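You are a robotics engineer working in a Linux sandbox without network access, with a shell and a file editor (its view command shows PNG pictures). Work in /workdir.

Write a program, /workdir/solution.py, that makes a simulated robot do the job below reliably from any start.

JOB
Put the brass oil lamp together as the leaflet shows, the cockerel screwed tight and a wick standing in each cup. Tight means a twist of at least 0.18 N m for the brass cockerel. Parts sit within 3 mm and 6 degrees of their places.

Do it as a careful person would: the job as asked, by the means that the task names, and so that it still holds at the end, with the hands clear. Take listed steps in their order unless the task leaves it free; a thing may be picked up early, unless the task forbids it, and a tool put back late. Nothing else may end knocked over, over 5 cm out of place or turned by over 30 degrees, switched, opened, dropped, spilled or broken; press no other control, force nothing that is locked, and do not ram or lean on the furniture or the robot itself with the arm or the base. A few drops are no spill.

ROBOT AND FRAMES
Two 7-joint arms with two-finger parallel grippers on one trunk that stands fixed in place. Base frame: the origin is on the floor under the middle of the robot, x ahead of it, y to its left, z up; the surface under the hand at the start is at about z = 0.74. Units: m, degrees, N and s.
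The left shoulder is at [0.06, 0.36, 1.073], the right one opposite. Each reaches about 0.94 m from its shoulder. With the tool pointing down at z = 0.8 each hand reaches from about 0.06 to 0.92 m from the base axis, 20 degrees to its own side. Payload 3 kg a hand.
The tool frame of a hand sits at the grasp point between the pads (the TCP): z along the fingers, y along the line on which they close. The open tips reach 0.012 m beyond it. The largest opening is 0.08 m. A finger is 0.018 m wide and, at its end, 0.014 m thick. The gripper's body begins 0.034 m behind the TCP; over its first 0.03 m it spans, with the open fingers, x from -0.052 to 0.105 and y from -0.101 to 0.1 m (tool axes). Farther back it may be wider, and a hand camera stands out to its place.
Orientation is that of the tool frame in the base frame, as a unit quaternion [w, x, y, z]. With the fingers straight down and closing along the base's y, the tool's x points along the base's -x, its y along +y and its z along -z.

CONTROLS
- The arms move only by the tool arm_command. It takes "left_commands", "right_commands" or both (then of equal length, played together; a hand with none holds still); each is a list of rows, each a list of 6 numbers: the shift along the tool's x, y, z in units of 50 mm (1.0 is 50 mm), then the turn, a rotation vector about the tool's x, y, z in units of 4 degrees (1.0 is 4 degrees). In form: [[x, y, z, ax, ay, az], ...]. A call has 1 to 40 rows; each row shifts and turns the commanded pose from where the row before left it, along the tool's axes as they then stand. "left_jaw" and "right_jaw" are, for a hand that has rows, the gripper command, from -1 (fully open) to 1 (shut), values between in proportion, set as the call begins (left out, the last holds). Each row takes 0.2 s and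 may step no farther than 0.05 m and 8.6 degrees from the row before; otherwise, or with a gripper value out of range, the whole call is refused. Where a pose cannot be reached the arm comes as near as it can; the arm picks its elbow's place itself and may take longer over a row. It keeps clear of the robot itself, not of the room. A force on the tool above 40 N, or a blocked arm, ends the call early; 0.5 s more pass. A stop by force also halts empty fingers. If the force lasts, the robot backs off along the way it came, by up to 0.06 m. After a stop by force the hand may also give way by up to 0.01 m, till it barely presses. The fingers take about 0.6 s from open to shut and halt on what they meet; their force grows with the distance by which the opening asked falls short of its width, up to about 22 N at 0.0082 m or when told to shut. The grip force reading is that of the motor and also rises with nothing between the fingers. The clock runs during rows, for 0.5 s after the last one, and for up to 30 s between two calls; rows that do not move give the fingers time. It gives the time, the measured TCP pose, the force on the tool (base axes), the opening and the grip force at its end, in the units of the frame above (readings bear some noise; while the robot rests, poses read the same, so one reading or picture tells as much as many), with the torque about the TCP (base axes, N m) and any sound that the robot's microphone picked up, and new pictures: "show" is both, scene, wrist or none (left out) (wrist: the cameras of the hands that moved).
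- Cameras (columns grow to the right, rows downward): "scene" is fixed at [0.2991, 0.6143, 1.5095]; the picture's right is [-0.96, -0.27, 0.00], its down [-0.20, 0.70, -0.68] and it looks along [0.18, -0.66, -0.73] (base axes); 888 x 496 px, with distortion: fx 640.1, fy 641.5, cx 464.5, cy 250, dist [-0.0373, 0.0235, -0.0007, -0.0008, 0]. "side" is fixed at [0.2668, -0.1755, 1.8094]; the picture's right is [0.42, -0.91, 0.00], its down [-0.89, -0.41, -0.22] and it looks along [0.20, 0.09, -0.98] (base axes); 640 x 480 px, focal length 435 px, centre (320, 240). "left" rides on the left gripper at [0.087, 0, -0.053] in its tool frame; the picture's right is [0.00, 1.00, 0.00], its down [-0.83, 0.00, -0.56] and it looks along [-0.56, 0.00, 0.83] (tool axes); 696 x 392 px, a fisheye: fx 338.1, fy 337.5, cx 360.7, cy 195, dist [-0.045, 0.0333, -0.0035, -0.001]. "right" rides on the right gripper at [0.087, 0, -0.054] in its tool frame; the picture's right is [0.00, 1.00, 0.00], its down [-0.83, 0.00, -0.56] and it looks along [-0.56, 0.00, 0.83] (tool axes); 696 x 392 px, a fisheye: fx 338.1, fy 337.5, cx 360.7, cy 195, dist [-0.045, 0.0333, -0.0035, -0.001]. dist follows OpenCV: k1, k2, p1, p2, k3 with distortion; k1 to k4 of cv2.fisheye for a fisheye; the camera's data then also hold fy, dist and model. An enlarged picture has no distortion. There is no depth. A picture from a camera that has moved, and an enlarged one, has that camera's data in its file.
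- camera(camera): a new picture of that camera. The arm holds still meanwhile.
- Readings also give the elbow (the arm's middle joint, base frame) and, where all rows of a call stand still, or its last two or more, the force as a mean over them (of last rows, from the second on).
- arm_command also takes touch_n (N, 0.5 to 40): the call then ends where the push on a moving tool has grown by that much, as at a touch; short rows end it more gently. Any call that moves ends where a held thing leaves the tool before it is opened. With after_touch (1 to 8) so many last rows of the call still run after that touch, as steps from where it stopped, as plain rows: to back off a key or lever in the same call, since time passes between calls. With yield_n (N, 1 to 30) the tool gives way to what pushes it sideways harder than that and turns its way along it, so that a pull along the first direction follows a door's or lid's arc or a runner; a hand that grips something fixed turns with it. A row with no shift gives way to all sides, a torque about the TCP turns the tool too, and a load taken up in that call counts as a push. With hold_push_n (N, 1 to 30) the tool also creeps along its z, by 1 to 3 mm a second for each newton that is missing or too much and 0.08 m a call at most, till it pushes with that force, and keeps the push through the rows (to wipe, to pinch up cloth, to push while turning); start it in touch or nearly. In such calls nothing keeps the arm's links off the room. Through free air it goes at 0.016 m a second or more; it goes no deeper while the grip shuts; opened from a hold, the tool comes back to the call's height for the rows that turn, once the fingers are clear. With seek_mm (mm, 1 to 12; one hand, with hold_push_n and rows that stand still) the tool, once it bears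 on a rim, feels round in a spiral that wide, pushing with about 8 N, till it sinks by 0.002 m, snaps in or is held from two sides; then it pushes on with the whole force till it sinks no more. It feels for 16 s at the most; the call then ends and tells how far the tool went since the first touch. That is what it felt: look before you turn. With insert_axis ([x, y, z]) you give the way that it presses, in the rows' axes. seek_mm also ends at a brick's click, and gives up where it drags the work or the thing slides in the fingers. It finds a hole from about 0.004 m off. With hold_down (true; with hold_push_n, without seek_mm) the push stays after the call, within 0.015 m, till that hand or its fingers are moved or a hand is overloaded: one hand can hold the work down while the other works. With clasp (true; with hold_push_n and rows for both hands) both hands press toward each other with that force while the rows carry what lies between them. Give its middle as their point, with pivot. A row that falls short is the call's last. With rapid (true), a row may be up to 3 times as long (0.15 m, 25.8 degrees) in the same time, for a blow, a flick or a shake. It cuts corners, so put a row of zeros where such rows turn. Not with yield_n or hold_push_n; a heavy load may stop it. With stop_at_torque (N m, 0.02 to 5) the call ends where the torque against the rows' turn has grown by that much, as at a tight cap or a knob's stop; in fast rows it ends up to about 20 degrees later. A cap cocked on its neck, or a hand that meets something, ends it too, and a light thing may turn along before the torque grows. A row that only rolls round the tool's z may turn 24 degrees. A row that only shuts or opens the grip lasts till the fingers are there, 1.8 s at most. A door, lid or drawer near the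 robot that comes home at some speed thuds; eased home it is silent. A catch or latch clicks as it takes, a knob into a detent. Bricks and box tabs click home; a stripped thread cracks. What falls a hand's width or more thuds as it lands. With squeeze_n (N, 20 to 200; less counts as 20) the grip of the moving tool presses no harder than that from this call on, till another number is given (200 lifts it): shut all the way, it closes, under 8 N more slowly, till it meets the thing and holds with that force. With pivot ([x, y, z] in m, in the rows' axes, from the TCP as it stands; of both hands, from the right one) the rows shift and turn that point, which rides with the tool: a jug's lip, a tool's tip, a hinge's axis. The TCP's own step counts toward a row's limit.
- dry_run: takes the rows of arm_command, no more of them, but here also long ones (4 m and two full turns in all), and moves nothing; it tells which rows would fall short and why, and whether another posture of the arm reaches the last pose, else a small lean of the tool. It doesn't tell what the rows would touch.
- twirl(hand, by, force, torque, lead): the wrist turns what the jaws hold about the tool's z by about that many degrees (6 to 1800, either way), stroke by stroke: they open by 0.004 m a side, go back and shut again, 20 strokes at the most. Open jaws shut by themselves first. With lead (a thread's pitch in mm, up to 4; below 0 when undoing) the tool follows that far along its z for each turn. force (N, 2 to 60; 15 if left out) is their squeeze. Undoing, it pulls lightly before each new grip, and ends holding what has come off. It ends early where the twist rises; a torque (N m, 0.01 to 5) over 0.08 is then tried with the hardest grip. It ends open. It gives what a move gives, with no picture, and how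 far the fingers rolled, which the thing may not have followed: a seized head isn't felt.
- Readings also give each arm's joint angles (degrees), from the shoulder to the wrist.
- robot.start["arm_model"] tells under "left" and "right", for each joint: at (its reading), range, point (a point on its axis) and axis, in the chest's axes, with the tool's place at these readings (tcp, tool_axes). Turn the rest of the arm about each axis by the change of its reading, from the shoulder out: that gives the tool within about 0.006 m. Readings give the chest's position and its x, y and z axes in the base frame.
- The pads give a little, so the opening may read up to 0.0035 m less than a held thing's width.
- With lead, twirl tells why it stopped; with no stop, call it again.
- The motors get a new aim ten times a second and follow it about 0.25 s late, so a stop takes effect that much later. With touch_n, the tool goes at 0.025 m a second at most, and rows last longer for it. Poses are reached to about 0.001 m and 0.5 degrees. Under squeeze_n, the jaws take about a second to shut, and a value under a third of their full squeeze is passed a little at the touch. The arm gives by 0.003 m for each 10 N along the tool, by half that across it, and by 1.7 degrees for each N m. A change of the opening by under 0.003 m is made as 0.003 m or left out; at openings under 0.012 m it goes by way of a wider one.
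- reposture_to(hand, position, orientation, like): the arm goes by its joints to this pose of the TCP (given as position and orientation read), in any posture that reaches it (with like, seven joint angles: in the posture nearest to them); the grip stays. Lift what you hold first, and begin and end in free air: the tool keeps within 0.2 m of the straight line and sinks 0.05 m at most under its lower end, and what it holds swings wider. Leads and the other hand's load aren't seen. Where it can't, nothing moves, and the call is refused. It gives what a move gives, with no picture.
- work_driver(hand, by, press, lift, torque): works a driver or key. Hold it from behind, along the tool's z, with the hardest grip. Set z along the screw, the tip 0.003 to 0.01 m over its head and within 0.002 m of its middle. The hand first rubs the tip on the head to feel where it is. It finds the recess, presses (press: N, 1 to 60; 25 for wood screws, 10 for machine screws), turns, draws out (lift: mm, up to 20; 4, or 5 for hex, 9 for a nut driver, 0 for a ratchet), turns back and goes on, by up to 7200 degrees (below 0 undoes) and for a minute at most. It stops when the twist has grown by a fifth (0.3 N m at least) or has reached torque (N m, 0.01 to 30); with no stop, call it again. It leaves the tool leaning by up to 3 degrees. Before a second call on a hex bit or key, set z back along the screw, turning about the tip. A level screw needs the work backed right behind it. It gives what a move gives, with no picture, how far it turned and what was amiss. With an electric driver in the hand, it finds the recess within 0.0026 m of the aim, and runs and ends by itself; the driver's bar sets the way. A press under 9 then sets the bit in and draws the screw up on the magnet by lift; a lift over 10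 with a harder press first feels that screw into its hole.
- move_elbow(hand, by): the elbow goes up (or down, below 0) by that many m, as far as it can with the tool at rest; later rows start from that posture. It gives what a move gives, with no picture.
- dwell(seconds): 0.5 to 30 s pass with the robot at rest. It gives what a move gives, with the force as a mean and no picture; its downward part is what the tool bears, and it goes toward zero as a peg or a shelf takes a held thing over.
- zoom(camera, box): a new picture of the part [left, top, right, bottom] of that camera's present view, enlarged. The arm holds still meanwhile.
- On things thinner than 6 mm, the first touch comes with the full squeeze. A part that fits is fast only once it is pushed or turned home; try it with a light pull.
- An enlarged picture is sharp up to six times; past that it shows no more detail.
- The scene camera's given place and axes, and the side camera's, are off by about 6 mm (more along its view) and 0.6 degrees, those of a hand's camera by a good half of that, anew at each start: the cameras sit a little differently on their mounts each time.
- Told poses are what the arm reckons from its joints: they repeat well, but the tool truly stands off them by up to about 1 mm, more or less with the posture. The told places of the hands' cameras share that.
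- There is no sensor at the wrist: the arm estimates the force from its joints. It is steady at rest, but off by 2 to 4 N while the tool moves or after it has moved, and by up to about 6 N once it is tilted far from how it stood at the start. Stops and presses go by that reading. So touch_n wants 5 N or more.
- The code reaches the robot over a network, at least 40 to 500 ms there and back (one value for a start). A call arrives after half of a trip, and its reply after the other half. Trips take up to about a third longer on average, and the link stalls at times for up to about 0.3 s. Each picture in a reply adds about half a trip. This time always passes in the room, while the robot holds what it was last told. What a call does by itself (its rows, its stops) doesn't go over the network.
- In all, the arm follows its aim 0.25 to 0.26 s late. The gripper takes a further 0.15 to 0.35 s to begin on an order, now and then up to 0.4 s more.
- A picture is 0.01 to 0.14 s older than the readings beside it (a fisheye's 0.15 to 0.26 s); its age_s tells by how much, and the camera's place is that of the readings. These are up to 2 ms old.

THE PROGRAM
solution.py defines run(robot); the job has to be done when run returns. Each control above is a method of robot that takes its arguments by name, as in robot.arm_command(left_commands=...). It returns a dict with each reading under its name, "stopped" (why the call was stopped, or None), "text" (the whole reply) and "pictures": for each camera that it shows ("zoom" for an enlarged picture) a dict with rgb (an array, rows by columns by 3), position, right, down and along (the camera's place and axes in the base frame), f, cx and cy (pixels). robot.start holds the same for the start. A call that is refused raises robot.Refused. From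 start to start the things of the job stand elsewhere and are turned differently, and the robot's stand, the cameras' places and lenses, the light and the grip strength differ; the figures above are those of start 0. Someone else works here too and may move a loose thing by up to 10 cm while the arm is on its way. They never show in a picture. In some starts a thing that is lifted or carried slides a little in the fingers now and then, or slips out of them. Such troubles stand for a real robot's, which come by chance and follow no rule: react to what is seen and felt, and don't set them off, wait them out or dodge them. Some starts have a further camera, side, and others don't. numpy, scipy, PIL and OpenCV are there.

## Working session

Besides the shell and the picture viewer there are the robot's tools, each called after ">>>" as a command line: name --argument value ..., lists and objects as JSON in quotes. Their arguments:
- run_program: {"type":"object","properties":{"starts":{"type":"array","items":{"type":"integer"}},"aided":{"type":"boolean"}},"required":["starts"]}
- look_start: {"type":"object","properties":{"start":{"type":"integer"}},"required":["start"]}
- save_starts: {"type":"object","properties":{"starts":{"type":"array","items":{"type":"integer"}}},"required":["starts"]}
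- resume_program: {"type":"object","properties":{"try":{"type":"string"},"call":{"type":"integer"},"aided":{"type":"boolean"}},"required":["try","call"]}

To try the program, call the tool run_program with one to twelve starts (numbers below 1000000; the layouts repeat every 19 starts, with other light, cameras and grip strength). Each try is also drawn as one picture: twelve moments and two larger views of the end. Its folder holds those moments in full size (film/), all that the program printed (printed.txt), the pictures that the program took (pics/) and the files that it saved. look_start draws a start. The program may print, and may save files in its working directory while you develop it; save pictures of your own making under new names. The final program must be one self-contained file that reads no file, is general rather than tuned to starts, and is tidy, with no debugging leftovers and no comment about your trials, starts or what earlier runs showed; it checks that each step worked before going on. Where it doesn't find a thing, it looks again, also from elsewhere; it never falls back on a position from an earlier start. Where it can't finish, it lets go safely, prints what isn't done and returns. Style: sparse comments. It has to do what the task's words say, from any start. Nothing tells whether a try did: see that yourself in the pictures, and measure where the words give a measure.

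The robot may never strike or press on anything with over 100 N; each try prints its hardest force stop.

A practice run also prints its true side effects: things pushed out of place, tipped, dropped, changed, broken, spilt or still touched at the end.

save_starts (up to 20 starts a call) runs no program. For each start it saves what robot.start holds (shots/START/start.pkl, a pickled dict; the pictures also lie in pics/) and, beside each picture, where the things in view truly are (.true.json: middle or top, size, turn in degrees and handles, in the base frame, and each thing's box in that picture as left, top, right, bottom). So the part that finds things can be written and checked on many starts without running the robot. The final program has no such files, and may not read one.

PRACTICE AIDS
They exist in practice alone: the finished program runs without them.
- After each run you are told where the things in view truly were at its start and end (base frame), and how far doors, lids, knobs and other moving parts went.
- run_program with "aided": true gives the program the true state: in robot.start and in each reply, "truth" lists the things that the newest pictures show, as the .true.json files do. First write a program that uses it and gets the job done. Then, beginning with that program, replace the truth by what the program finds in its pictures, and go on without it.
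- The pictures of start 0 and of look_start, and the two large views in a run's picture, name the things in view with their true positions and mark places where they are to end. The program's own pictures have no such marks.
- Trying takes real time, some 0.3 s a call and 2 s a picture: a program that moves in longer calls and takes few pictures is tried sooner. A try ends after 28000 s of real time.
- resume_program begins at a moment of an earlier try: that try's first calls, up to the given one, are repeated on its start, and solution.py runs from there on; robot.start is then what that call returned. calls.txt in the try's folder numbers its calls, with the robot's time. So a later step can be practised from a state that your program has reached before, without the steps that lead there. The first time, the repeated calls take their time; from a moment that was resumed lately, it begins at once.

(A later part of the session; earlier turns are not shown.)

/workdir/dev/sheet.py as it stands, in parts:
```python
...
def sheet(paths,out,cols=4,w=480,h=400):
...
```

```bash
cd /workdir; ls; ls dev runs
```

```text
dev
pics
runs
shots
solution.py
start0
dev:
a.jpg
b.jpg
base.py
lay.png
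lay.py
m_left0.jpg
m_left1.jpg
m_left2.jpg
m_right0.jpg
m_right1.jpg
m_right2.jpg
m_scene0.jpg
m_scene1.jpg
m_scene2.jpg
m_side0.jpg
m_side1.jpg
m_side2.jpg
mont.py
sheet.py

runs:
002_start0
003_start0
004_start0
005_start0
006_start0
007_start0
008_start0
008_start13
008_start14
008_start15
008_start2
008_start4
008_start7
008_start9
```

```bash
cd /workdir; cat dev/base.py; cat dev/sheet.py; cat dev/lay.py; cut -c1-600 runs/008_start0/printed.txt | head -40
```

```text
import numpy as np, cv2, pickle, time
from scipy.spatial.transform import Rotation as Rot
def rmat(q): return Rot.from_quat([q[1],q[2],q[3],q[0]]).as_matrix()
def down(yaw=0,tilt=0):
    return Rot.from_euler('z',yaw,degrees=True).as_matrix()@Rot.from_euler('y',tilt,degrees=True).as_matrix()@np.diag([-1.,1,-1])
def proj(c,P):
    d=np.asarray(P)-c['position']; x,y,z=d@c['right'],d@c['down'],d@c['along']
    if c.get('model')=='fisheye':
        r=np.hypot(x,y);th=np.arctan2(r,z);k=c['dist'];td=th*(1+k[0]*th**2+k[1]*th**4+k[2]*th**6+k[3]*th**8)
        return np.array([c['cx']+c['f']*td*x/r,c['cy']+c['fy']*td*y/r])
    return np.array([c['cx']+c['f']*x/z,c['cy']+c['f']*y/z])
class B:
    def __init__(s,robot):
        s.robot=robot;s.r=robot.start;s.aim={h:s.pose(h) for h in('left','right')};s.out={};s.cams={k:v for k,v in robot.start.get('pictures',{}).items()}
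    def pose(s,h): return np.array(s.r[h+'_position']),rmat(s.r[h+'_orientation'])
    def rep(s,h,tag=''):
        r=s.r;print(tag,h,r['time'],r[h+'_position'],r[h+'_orientation'],'F',r[h+'_ft_force'],'M',r[h+'_moment'],'gap',r[h+'_finger_gap'],r[h+'_grip_force'],r['stopped'],[k for k in r if k not in s.robot.start and 'allow' not in k and k!='truth'])
    def cmd(s,h,rows,tag='',**kw):
        if 'jaw' in kw: kw[h+'_jaw']=kw.pop('jaw')
        s.r=s.robot.arm_command(**{h+'_commands':rows},**kw);s.cams.update(s.r.get('pictures') or {});s.rep(h,tag);return s.r
    def move(s,h,p,R=None,step=0.04,tag='',**kw):
        p=np.array(p,float);p0,R0=s.aim[h]
        if R is None:R=R0
        rv=Rot.from_matrix(R0.T@R).as_rotvec()
        n=int(max(1,np.ceil(np.linalg.norm(p-p0)/step),np.ceil(np.degrees(np.linalg.norm(rv))/8)))
        rows=[]
        for i in range(n):
            Ri=R0@Rot.from_rotvec(rv*i/n).as_matrix()
            rows.append(list(Ri.T@(p-p0)/n/0.05)+list(np.degrees(rv)/n/4))
        rows.append([0]*6)
        r=s.cmd(h,rows,tag=tag+str(np.round(p,4)),**kw)
        s.aim[h]=s.pose(h) if r['stopped'] else (p,R)
        return r
    def jaw(s,h,gap,**kw): return s.cmd(h,[[0]*6],jaw=float(np.clip(1-gap/0.04,-1,1)),tag='jaw',**kw)
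    def cam(s,c):
        s.cams[c]=s.robot.camera(camera=c)['pictures'][c];return s.cams[c]
    def campose(s,h):
        return s.cam(h)
    def zoom(s,name,cam,P,rad,c=None):
        c=c or s.cams[cam];u=proj(c,P);w=rad*c['f']/np.linalg.norm(np.asarray(P)-c['position'])
        H,W=c['rgb'].shape[:2]
        box=[max(0,u[0]-w),max(0,u[1]-w),min(W,u[0]+w),min(H,u[1]+w)]
        z=s.robot.zoom(camera=cam,box=[int(b) for b in box]);p=z['pictures']['zoom']
        cv2.imwrite(name+'.png',p['rgb'][...,::-1]);p=dict(p);p['r']={k:v for k,v in s.r.items() if k not in('pictures','text')};s.out[name]=p
    def save(s): pickle.dump(s.out,open('zooms.pkl','wb'))
    def sync(s,h): s.aim[h]=s.pose(h)
    def truth(s,names=None):
        T=s.robot.camera(camera='side')['truth'];T=T['things'] if isinstance(T,dict) else T
        for t in T:
            if names and t['name'] in names: print('   T',t['name'],t['centre'],t['yaw'],t['tilt'],t['foot_top_z'],{k:v for k,v in t.items() if k not in('name','centre','yaw','tilt','foot_top_z','size','box')})
        return T
import cv2,numpy as np,sys
def sheet(paths,out,cols=4,w=480,h=400):
    ims=[]
    for p in paths:
        im=cv2.imread(p) if isinstance(p,str) else p
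        o=np.zeros((h,w,3),np.uint8)
        if im is not None:
            s=min(w/im.shape[1],h/im.shape[0]);im=cv2.resize(im,None,fx=s,fy=s,interpolation=cv2.INTER_AREA)
            o[:min(h,im.shape[0]),:min(w,im.shape[1])]=im[:h,:w]
        if isinstance(p,str): cv2.putText(o,p.split('/')[-1][:-4],(4,16),0,0.55,(0,255,0),1)
        ims.append(o)
    while len(ims)%cols: ims.append(ims[0]*0)
    cv2.imwrite(out,np.vstack([np.hstack(ims[i:i+cols]) for i in range(0,len(ims),cols)]))
if __name__=='__main__':
    sheet(sys.argv[5:],sys.argv[1],int(sys.argv[2]),int(sys.argv[3]),int(sys.argv[4]))
import pickle,json,glob,numpy as np,cv2
def truth(s):
    T={}
    for f in glob.glob(f'/workdir/shots/{s}/pics/*.true.json'):
        for t in json.load(open(f))['things']:
            T[(t['name'],tuple(t['centre']))]=t
    return [T[k] for k in sorted(T)]
if __name__=='__main__':
    ims=[]
    from collections import defaultdict
    A=defaultdict(list)
    for s in range(19):
        im=np.full((330,440,3),255,np.uint8)
        P=lambda x,y:(int(220-y*500),int(330-(x-0.25)*500))
        T=truth(s)
        for t in T:
            c={'oil cup':(0,160,220),'cotton wick':(120,120,120),'brass cockerel':(0,0,255),'bulbous stem':(255,0,0),'ribbed stem':(0,160,0),'lamp foot':(0,200,200),'five-armed crown':(200,0,200)}.get(t['name'],(0,0,0))
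            cv2.circle(im,P(*t['centre'][:2]),int(t['size'][0]*250),c,2)
            A[t['name']].append(t['centre'])
        md=min((np.hypot(*(np.array(a['centre'])-b['centre'])[:2])-a['size'][0]/2-b['size'][0]/2,a['name'],b['name']) for a in T for b in T if a is not b)
        print(s,md,[ (t['centre'][:2]) for t in T if t['name']=='lamp foot'], max(t['tilt'] for t in T))
        for x in (0.3,0.5,0.7): cv2.line(im,P(x,-.44),P(x,.44),(220,220,220))
        cv2.line(im,P(.2,0),P(.9,0),(220,220,220))
        cv2.putText(im,str(s),(5,25),0,0.9,(0,0,255),2);cv2.rectangle(im,(0,0),(439,329),(0,0,0))
        ims.append(im)
    ims.append(ims[0]*0)
    cv2.imwrite('/workdir/dev/lay.png',np.vstack([np.hstack(ims[i*4:i*4+4]) for i in range(5)]))
    for k,v in A.items(): print(k,np.min(v,0),np.max(v,0))
{'stopped': None, 'text': 'left hand would fall short: row 1, 2 (row 1: the arm is stretched; short by 0.041 m and 0.0 degrees; no clear posture reaches the last pose from here)', 'left hand would fall short': 'row 1, 2 (row 1: the arm is stretched; short by 0.041 m and 0.0 degrees; no clear posture reaches the last pose from here)', 'truth': [{'name': 'lamp foot', 'centre': [0.524, -0.005, 0.831], 'size': [0.132, 0.132, 0.182], 'yaw': 175.0, 'tilt': 0, 'foot_top_z': [0.74, 0.922]}, {'name': 'bulbous stem', 'centre': [0.392, 0.044, 0.768], 'size': [0.044, 0.042, 0.056], 'yaw': 140.0, 'tilt': 0
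{'stopped': None, 'text': 'every row is in reach', 'every row is in reach': '', 'truth': [{'name': 'lamp foot', 'centre': [0.524, -0.005, 0.831], 'size': [0.132, 0.132, 0.182], 'yaw': 175.0, 'tilt': 0, 'foot_top_z': [0.74, 0.922]}, {'name': 'bulbous stem', 'centre': [0.392, 0.044, 0.768], 'size': [0.044, 0.042, 0.056], 'yaw': 140.0, 'tilt': 0, 'foot_top_z': [0.74, 0.796]}, {'name': 'five-armed crown', 'centre': [0.599, 0.192, 0.751], 'size': [0.156, 0.151, 0.022], 'yaw': 74.0, 'tilt': 0, 'foot_top_z': [0.74, 0.762]}, {'name': 'ribbed stem', 'centre': [0.366, -0.02, 0.761], 'size': [0.027, 0.02
{'stopped': None, 'text': 'every row is in reach', 'every row is in reach': '', 'truth': [{'name': 'lamp foot', 'centre': [0.524, -0.005, 0.831], 'size': [0.132, 0.132, 0.182], 'yaw': 175.0, 'tilt': 0, 'foot_top_z': [0.74, 0.922]}, {'name': 'bulbous stem', 'centre': [0.392, 0.044, 0.768], 'size': [0.044, 0.042, 0.056], 'yaw': 140.0, 'tilt': 0, 'foot_top_z': [0.74, 0.796]}, {'name': 'five-armed crown', 'centre': [0.599, 0.192, 0.751], 'size': [0.156, 0.151, 0.022], 'yaw': 74.0, 'tilt': 0, 'foot_top_z': [0.74, 0.762]}, {'name': 'ribbed stem', 'centre': [0.366, -0.02, 0.761], 'size': [0.027, 0.02
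```

```bash
cd /workdir; cat solution.py | sed -n '48,200p'; grep -h MISS runs/008_start*/printed.txt | cut -c1-200 | head -40; ls -la runs/008_start0; python3 -c "
import pickle
D=pickle.load(open('runs/008_start0/data.pkl','rb'))
for d in D: print(d['tag'],d['cam'],[k for k in d if k not in ('tag','cam')])
" | head -60
```

```text
        T=s.robot.camera(camera='side')['truth'];T=T['things'] if isinstance(T,dict) else T
        for t in T:
            if names and t['name'] in names: print('   T',t['name'],t['centre'],t['yaw'],t['tilt'],t['foot_top_z'],{k:v for k,v in t.items() if k not in('name','centre','yaw','tilt','foot_top_z','size','box')})
        return T
MOUNT=np.array([0.087,0,-0.053]);AX=np.array([[0,1,0],[-0.8262,0,-0.5634],[-0.5634,0,0.8262]])
def rows_to(p0,y0,t0,p,y,t,n):
    rows=[];Rp=down(y0,t0);pp=p0
    for i in range(1,n+1):
        s=i/n;R=down(y0+(y-y0)*s,t0+(t-t0)*s);q=p0+(p-p0)*s
        rows.append(list(Rp.T@(q-pp)/0.05)+list(np.degrees(Rot.from_matrix(Rp.T@R).as_rotvec())/4));Rp,pp=R,q
    return rows+[[0]*6]
def run(robot):
    H=('left','right');aim={h:(np.array(robot.start[h+'_position']),0.,0.) for h in H};D=[];last={}
    def keep(tag,cam,p,r,truth):
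        p=dict(p);p['png']=cv2.imencode('.png',p.pop('rgb'))[1];p.update(tag=tag,cam=cam,truth=truth,r={k:v for k,v in r.items() if k.startswith(H)});D.append(p)
    for c,p in robot.start['pictures'].items(): keep('start',c,p,robot.start,robot.start['truth']);last[c]=p
    def go(tag=None,**T):
        n=max(int(max(1,np.ceil(np.linalg.norm(np.array(t[0])-aim[h][0])/0.045),np.ceil(np.hypot(t[1]-aim[h][1],t[2]-aim[h][2])/8.2))) for h,t in T.items())
        r=robot.arm_command(**{h+'_commands':rows_to(*aim[h],np.array(t[0]),t[1],t[2],n) for h,t in T.items()},show='wrist' if tag else 'none')
        last['r']=r
        for h,t in T.items():
            aim[h]=(np.array(t[0],float),t[1],t[2]);e=np.array(r[h+'_position'])-t[0]
            ang=np.degrees(Rot.from_matrix(down(t[1],t[2]).T@rmat(r[h+'_orientation'])).magnitude())
            if np.linalg.norm(e)>0.003 or ang>1.5 or r['stopped']:print('MISS',h,t,np.round(e,4),round(ang,1),r[h+'_joint angles'],r['stopped'])
            if tag: keep(tag,h,r['pictures'][h],r,r['truth']);last[h]=r['pictures'][h]
    def zoom(tag,h,pts):
        r=last['r'];R=rmat(r[h+'_orientation']);c=dict(last[h]);c['position']=r[h+'_position']+R@MOUNT
        c['right'],c['down'],c['along']=AX@R.T
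        u=np.array([proj(c,P) for P in pts]);m=(u.min(0)+u.max(0))/2;w=max(58,(u.max(0)-u.min(0)).max()/2+10)
        m=np.clip(m,w,[696-w,392-w])
        z=robot.zoom(camera=h,box=[int(m[0]-w),int(m[1]-w),int(m[0]+w),int(m[1]+w)]);keep(tag,h,z['pictures']['zoom'],r,z['truth'])
    def cyl(c,r,z): return [np.array([c[0]+r*np.cos(a),c[1]+r*np.sin(a),z]) for a in np.arange(8)*np.pi/4]
    for x,y,z,yaw,t in [(0.60,0.19,1.09,0,15),(0.38,0.19,1.10,0,15),(0.42,0.45,1.10,-45,10),(0.70,0.45,1.10,-80,10)][::1]:
        go('survey',left=([x,y,z],yaw,t),right=([x,-y,z],-yaw,t))
    park={'left':([0.36,0.48,1.10],0,0),'right':([0.36,-0.48,1.10],0,0)}
    go(**park)
    T={}
    for p in D:
        for t in p['truth']: T[(t['name'],tuple(t['centre']))]=t
    T=list(T.values());foot=[t for t in T if t['name']=='lamp foot'][0]['centre']
    rng=np.random.default_rng(int(foot[0]*1000))
    for h,s in (('left',1),('right',-1)):
        sh=np.array([0.06,0.36*s]);d=np.array(foot[:2])-sh;L=np.linalg.norm(d);q=sh+d*min(1,0.75/L);al=np.degrees(np.arctan2(d[1],d[0]))
        go(**{h:([*q,1.06],al+s*90,0)})
        for rel in (90,0,-90,-180):
            go(**{h:([*q,1.0],al+s*rel,0)});zoom('calib',h,cyl(foot,0.07,0.745)+cyl(foot,0.01,0.925))
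        go(**{h:([*q,1.02],0,0)})
        seen=set()
        for t in T:
            c=np.array(t['centre']);d=c[:2]-sh
            if t['name'] in seen or t['name'] not in (('bulbous stem','ribbed stem','five-armed crown','brass cockerel') if s>0 else ('oil cup','cotton wick')) or np.linalg.norm(d)>0.74 or c[0]>0.8: continue
            seen.add(t['name']);yaw=rng.uniform(-25,25)
            go(**{h:([c[0],c[1],1.02],yaw,0)});go('hover '+t['name'],**{h:([c[0],c[1],0.905],yaw,0)})
            rad=0.09 if 'crown' in t['name'] else 0.028
            zoom('zoom '+t['name'],h,cyl(c,rad,0.74)+cyl(c,rad,t['foot_top_z'][1]));go(**{h:([c[0],c[1],1.02],yaw,0)})
        go(**{h:([*aim[h][0][:2],1.1],0,0)});go(**{h:park[h]})
    print(robot.dry_run(left_commands=[[-10,0,0,0,0,0],[-4,0,0,0,0,0]]))
    print(robot.dry_run(left_commands=[[-1,0,0,0,0,0],[0,0,0,0,0,-50]]))
    print(robot.dry_run(left_commands=[[-1,0,0,0,0,0],[0,0,1,0,0,0]]))
    pickle.dump(D,open('data.pkl','wb'))
total 16188
drwxr-xr-x  4 agent agent     4096 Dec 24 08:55 .
drwxr-xr-x 16 agent agent     4096 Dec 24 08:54 ..
-rw-r--r--  1 agent agent     1116 Jan  1  1970 calls.txt
-rw-r--r--  1 agent agent 15049470 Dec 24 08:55 data.pkl
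drwxr-xr-x  2 agent agent     4096 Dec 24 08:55 film
-rw-r--r--  1 agent agent  1486258 Jan  1  1970 film.png
drwxr-xr-x  2 agent agent     4096 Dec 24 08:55 pics
-rw-r--r--  1 agent agent     7393 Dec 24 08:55 printed.txt
-rw-r--r--  1 agent agent     7198 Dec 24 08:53 solution.py
start scene ['position', 'right', 'down', 'along', 'f', 'cx', 'cy', 'fy', 'dist', 'model', 'age_s', 'png', 'truth', 'r']
start right ['position', 'right', 'down', 'along', 'f', 'cx', 'cy', 'fy', 'dist', 'model', 'age_s', 'png', 'truth', 'r']
start left ['position', 'right', 'down', 'along', 'f', 'cx', 'cy', 'fy', 'dist', 'model', 'age_s', 'png', 'truth', 'r']
start side ['position', 'right', 'down', 'along', 'f', 'cx', 'cy', 'age_s', 'png', 'truth', 'r']
survey left ['position', 'right', 'down', 'along', 'f', 'cx', 'cy', 'fy', 'dist', 'model', 'age_s', 'png', 'truth', 'r']
survey right ['position', 'right', 'down', 'along', 'f', 'cx', 'cy', 'fy', 'dist', 'model', 'age_s', 'png', 'truth', 'r']
survey left ['position', 'right', 'down', 'along', 'f', 'cx', 'cy', 'fy', 'dist', 'model', 'age_s', 'png', 'truth', 'r']
survey right ['position', 'right', 'down', 'along', 'f', 'cx', 'cy', 'fy', 'dist', 'model', 'age_s', 'png', 'truth', 'r']
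survey left ['position', 'right', 'down', 'along', 'f', 'cx', 'cy', 'fy', 'dist', 'model', 'age_s', 'png', 'truth', 'r']
survey right ['position', 'right', 'down', 'along', 'f', 'cx', 'cy', 'fy', 'dist', 'model', 'age_s', 'png', 'truth', 'r']
survey left ['position', 'right', 'down', 'along', 'f', 'cx', 'cy', 'fy', 'dist', 'model', 'age_s', 'png', 'truth', 'r']
survey right ['position', 'right', 'down', 'along', 'f', 'cx', 'cy', 'fy', 'dist', 'model', 'age_s', 'png', 'truth', 'r']
calib left ['position', 'right', 'down', 'along', 'f', 'cx', 'cy', 'age_s', 'png', 'truth', 'r']
calib left ['position', 'right', 'down', 'along', 'f', 'cx', 'cy', 'age_s', 'png', 'truth', 'r']
calib left ['position', 'right', 'down', 'along', 'f', 'cx', 'cy', 'age_s', 'png', 'truth', 'r']
calib left ['position', 'right', 'down', 'along', 'f', 'cx', 'cy', 'age_s', 'png', 'truth', 'r']
hover bulbous stem left ['position', 'right', 'down', 'along', 'f', 'cx', 'cy', 'fy', 'dist', 'model', 'age_s', 'png', 'truth', 'r']
zoom bulbous stem left ['position', 'right', 'down', 'along', 'f', 'cx', 'cy', 'age_s', 'png', 'truth', 'r']
hover five-armed crown left ['position', 'right', 'down', 'along', 'f', 'cx', 'cy', 'fy', 'dist', 'model', 'age_s', 'png', 'truth', 'r']
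zoom five-armed crown left ['position', 'right', 'down', 'along', 'f', 'cx', 'cy', 'age_s', 'png', 'truth', 'r']
hover ribbed stem left ['position', 'right', 'down', 'along', 'f', 'cx', 'cy', 'fy', 'dist', 'model', 'age_s', 'png', 'truth', 'r']
zoom ribbed stem left ['position', 'right', 'down', 'along', 'f', 'cx', 'cy', 'age_s', 'png', 'truth', 'r']
hover brass cockerel left ['position', 'right', 'down', 'along', 'f', 'cx', 'cy', 'fy', 'dist', 'model', 'age_s', 'png', 'truth', 'r']
zoom brass cockerel left ['position', 'right', 'down', 'along', 'f', 'cx', 'cy', 'age_s', 'png', 'truth', 'r']
calib right ['position', 'right', 'down', 'along', 'f', 'cx', 'cy', 'age_s', 'png', 'truth', 'r']
calib right ['position', 'right', 'down', 'along', 'f', 'cx', 'cy', 'age_s', 'png', 'truth', 'r']
calib right ['position', 'right', 'down', 'along', 'f', 'cx', 'cy', 'age_s', 'png', 'truth', 'r']
calib right ['position', 'right', 'down', 'along', 'f', 'cx', 'cy', 'age_s', 'png', 'truth', 'r']
hover oil cup right ['position', 'right', 'down', 'along', 'f', 'cx', 'cy', 'fy', 'dist', 'model', 'age_s', 'png', 'truth', 'r']
zoom oil cup right ['position', 'right', 'down', 'along', 'f', 'cx', 'cy', 'age_s', 'png', 'truth', 'r']
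hover cotton wick right ['position', 'right', 'down', 'along', 'f', 'cx', 'cy', 'fy', 'dist', 'model', 'age_s', 'png', 'truth', 'r']
zoom cotton wick right ['position', 'right', 'down', 'along', 'f', 'cx', 'cy', 'age_s', 'png', 'truth', 'r']
```

```bash
cd /workdir; cat > dev/data.py <<'E'
import pickle,cv2,numpy as np
def load(s,run='008'):
    D=pickle.load(open(f'/workdir/runs/{run}_start{s}/data.pkl','rb'))
    for d in D: d['rgb']=cv2.imdecode(d['png'],1)
    return D
S=[0,2,4,7,9,13,14,15]
E
cd dev; python3 -c "
from data import *
from sheet import sheet
D=load(0)
sheet([d['rgb'][...,::-1] for d in D if d['tag']=='survey'],'a.jpg',2,696,392)
D=load(9)
sheet([d['rgb'][...,::-1] for d in D if d['tag']=='survey'],'b.jpg',2,696,392)
"
```

```text
(no output)
```

View /workdir/dev/a.jpg

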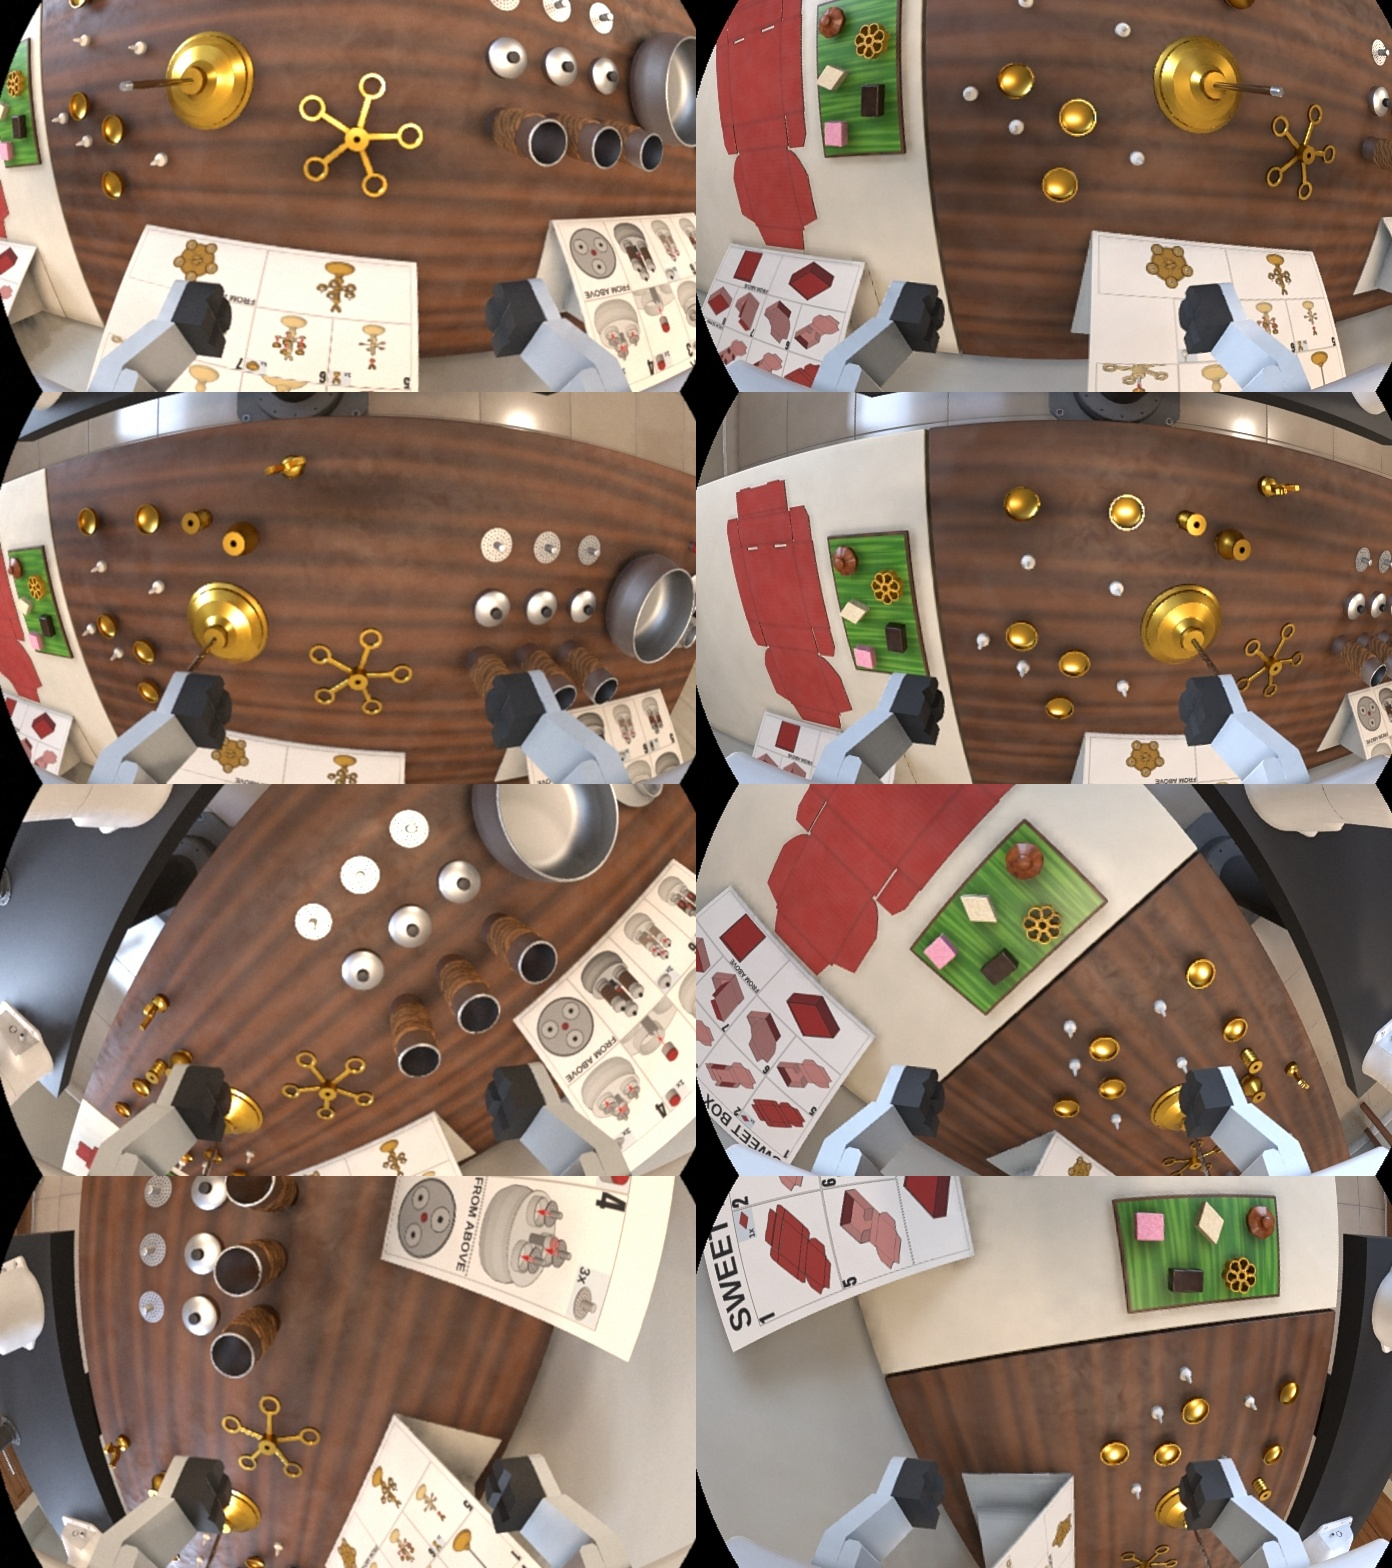

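```bash
cd /workdir/dev; python3 -c "
from data import *
from sheet import sheet
ims=[]
for s in S:
    D=load(s)
    ims.append([d['rgb'][...,::-1] for d in D if d['tag']=='survey'][1 if s%2 else 2])
sheet(ims,'a.jpg',2,696,392)
ims=[]
for s in S[:5]:
    D=load(s)
    ims+=([d['rgb'][...,::-1] for d in D if d['tag'].startswith('zoom')]+[None]*6)[:6]
sheet(ims,'b.jpg',6,300,300)
"
```

```text
(no output)
```

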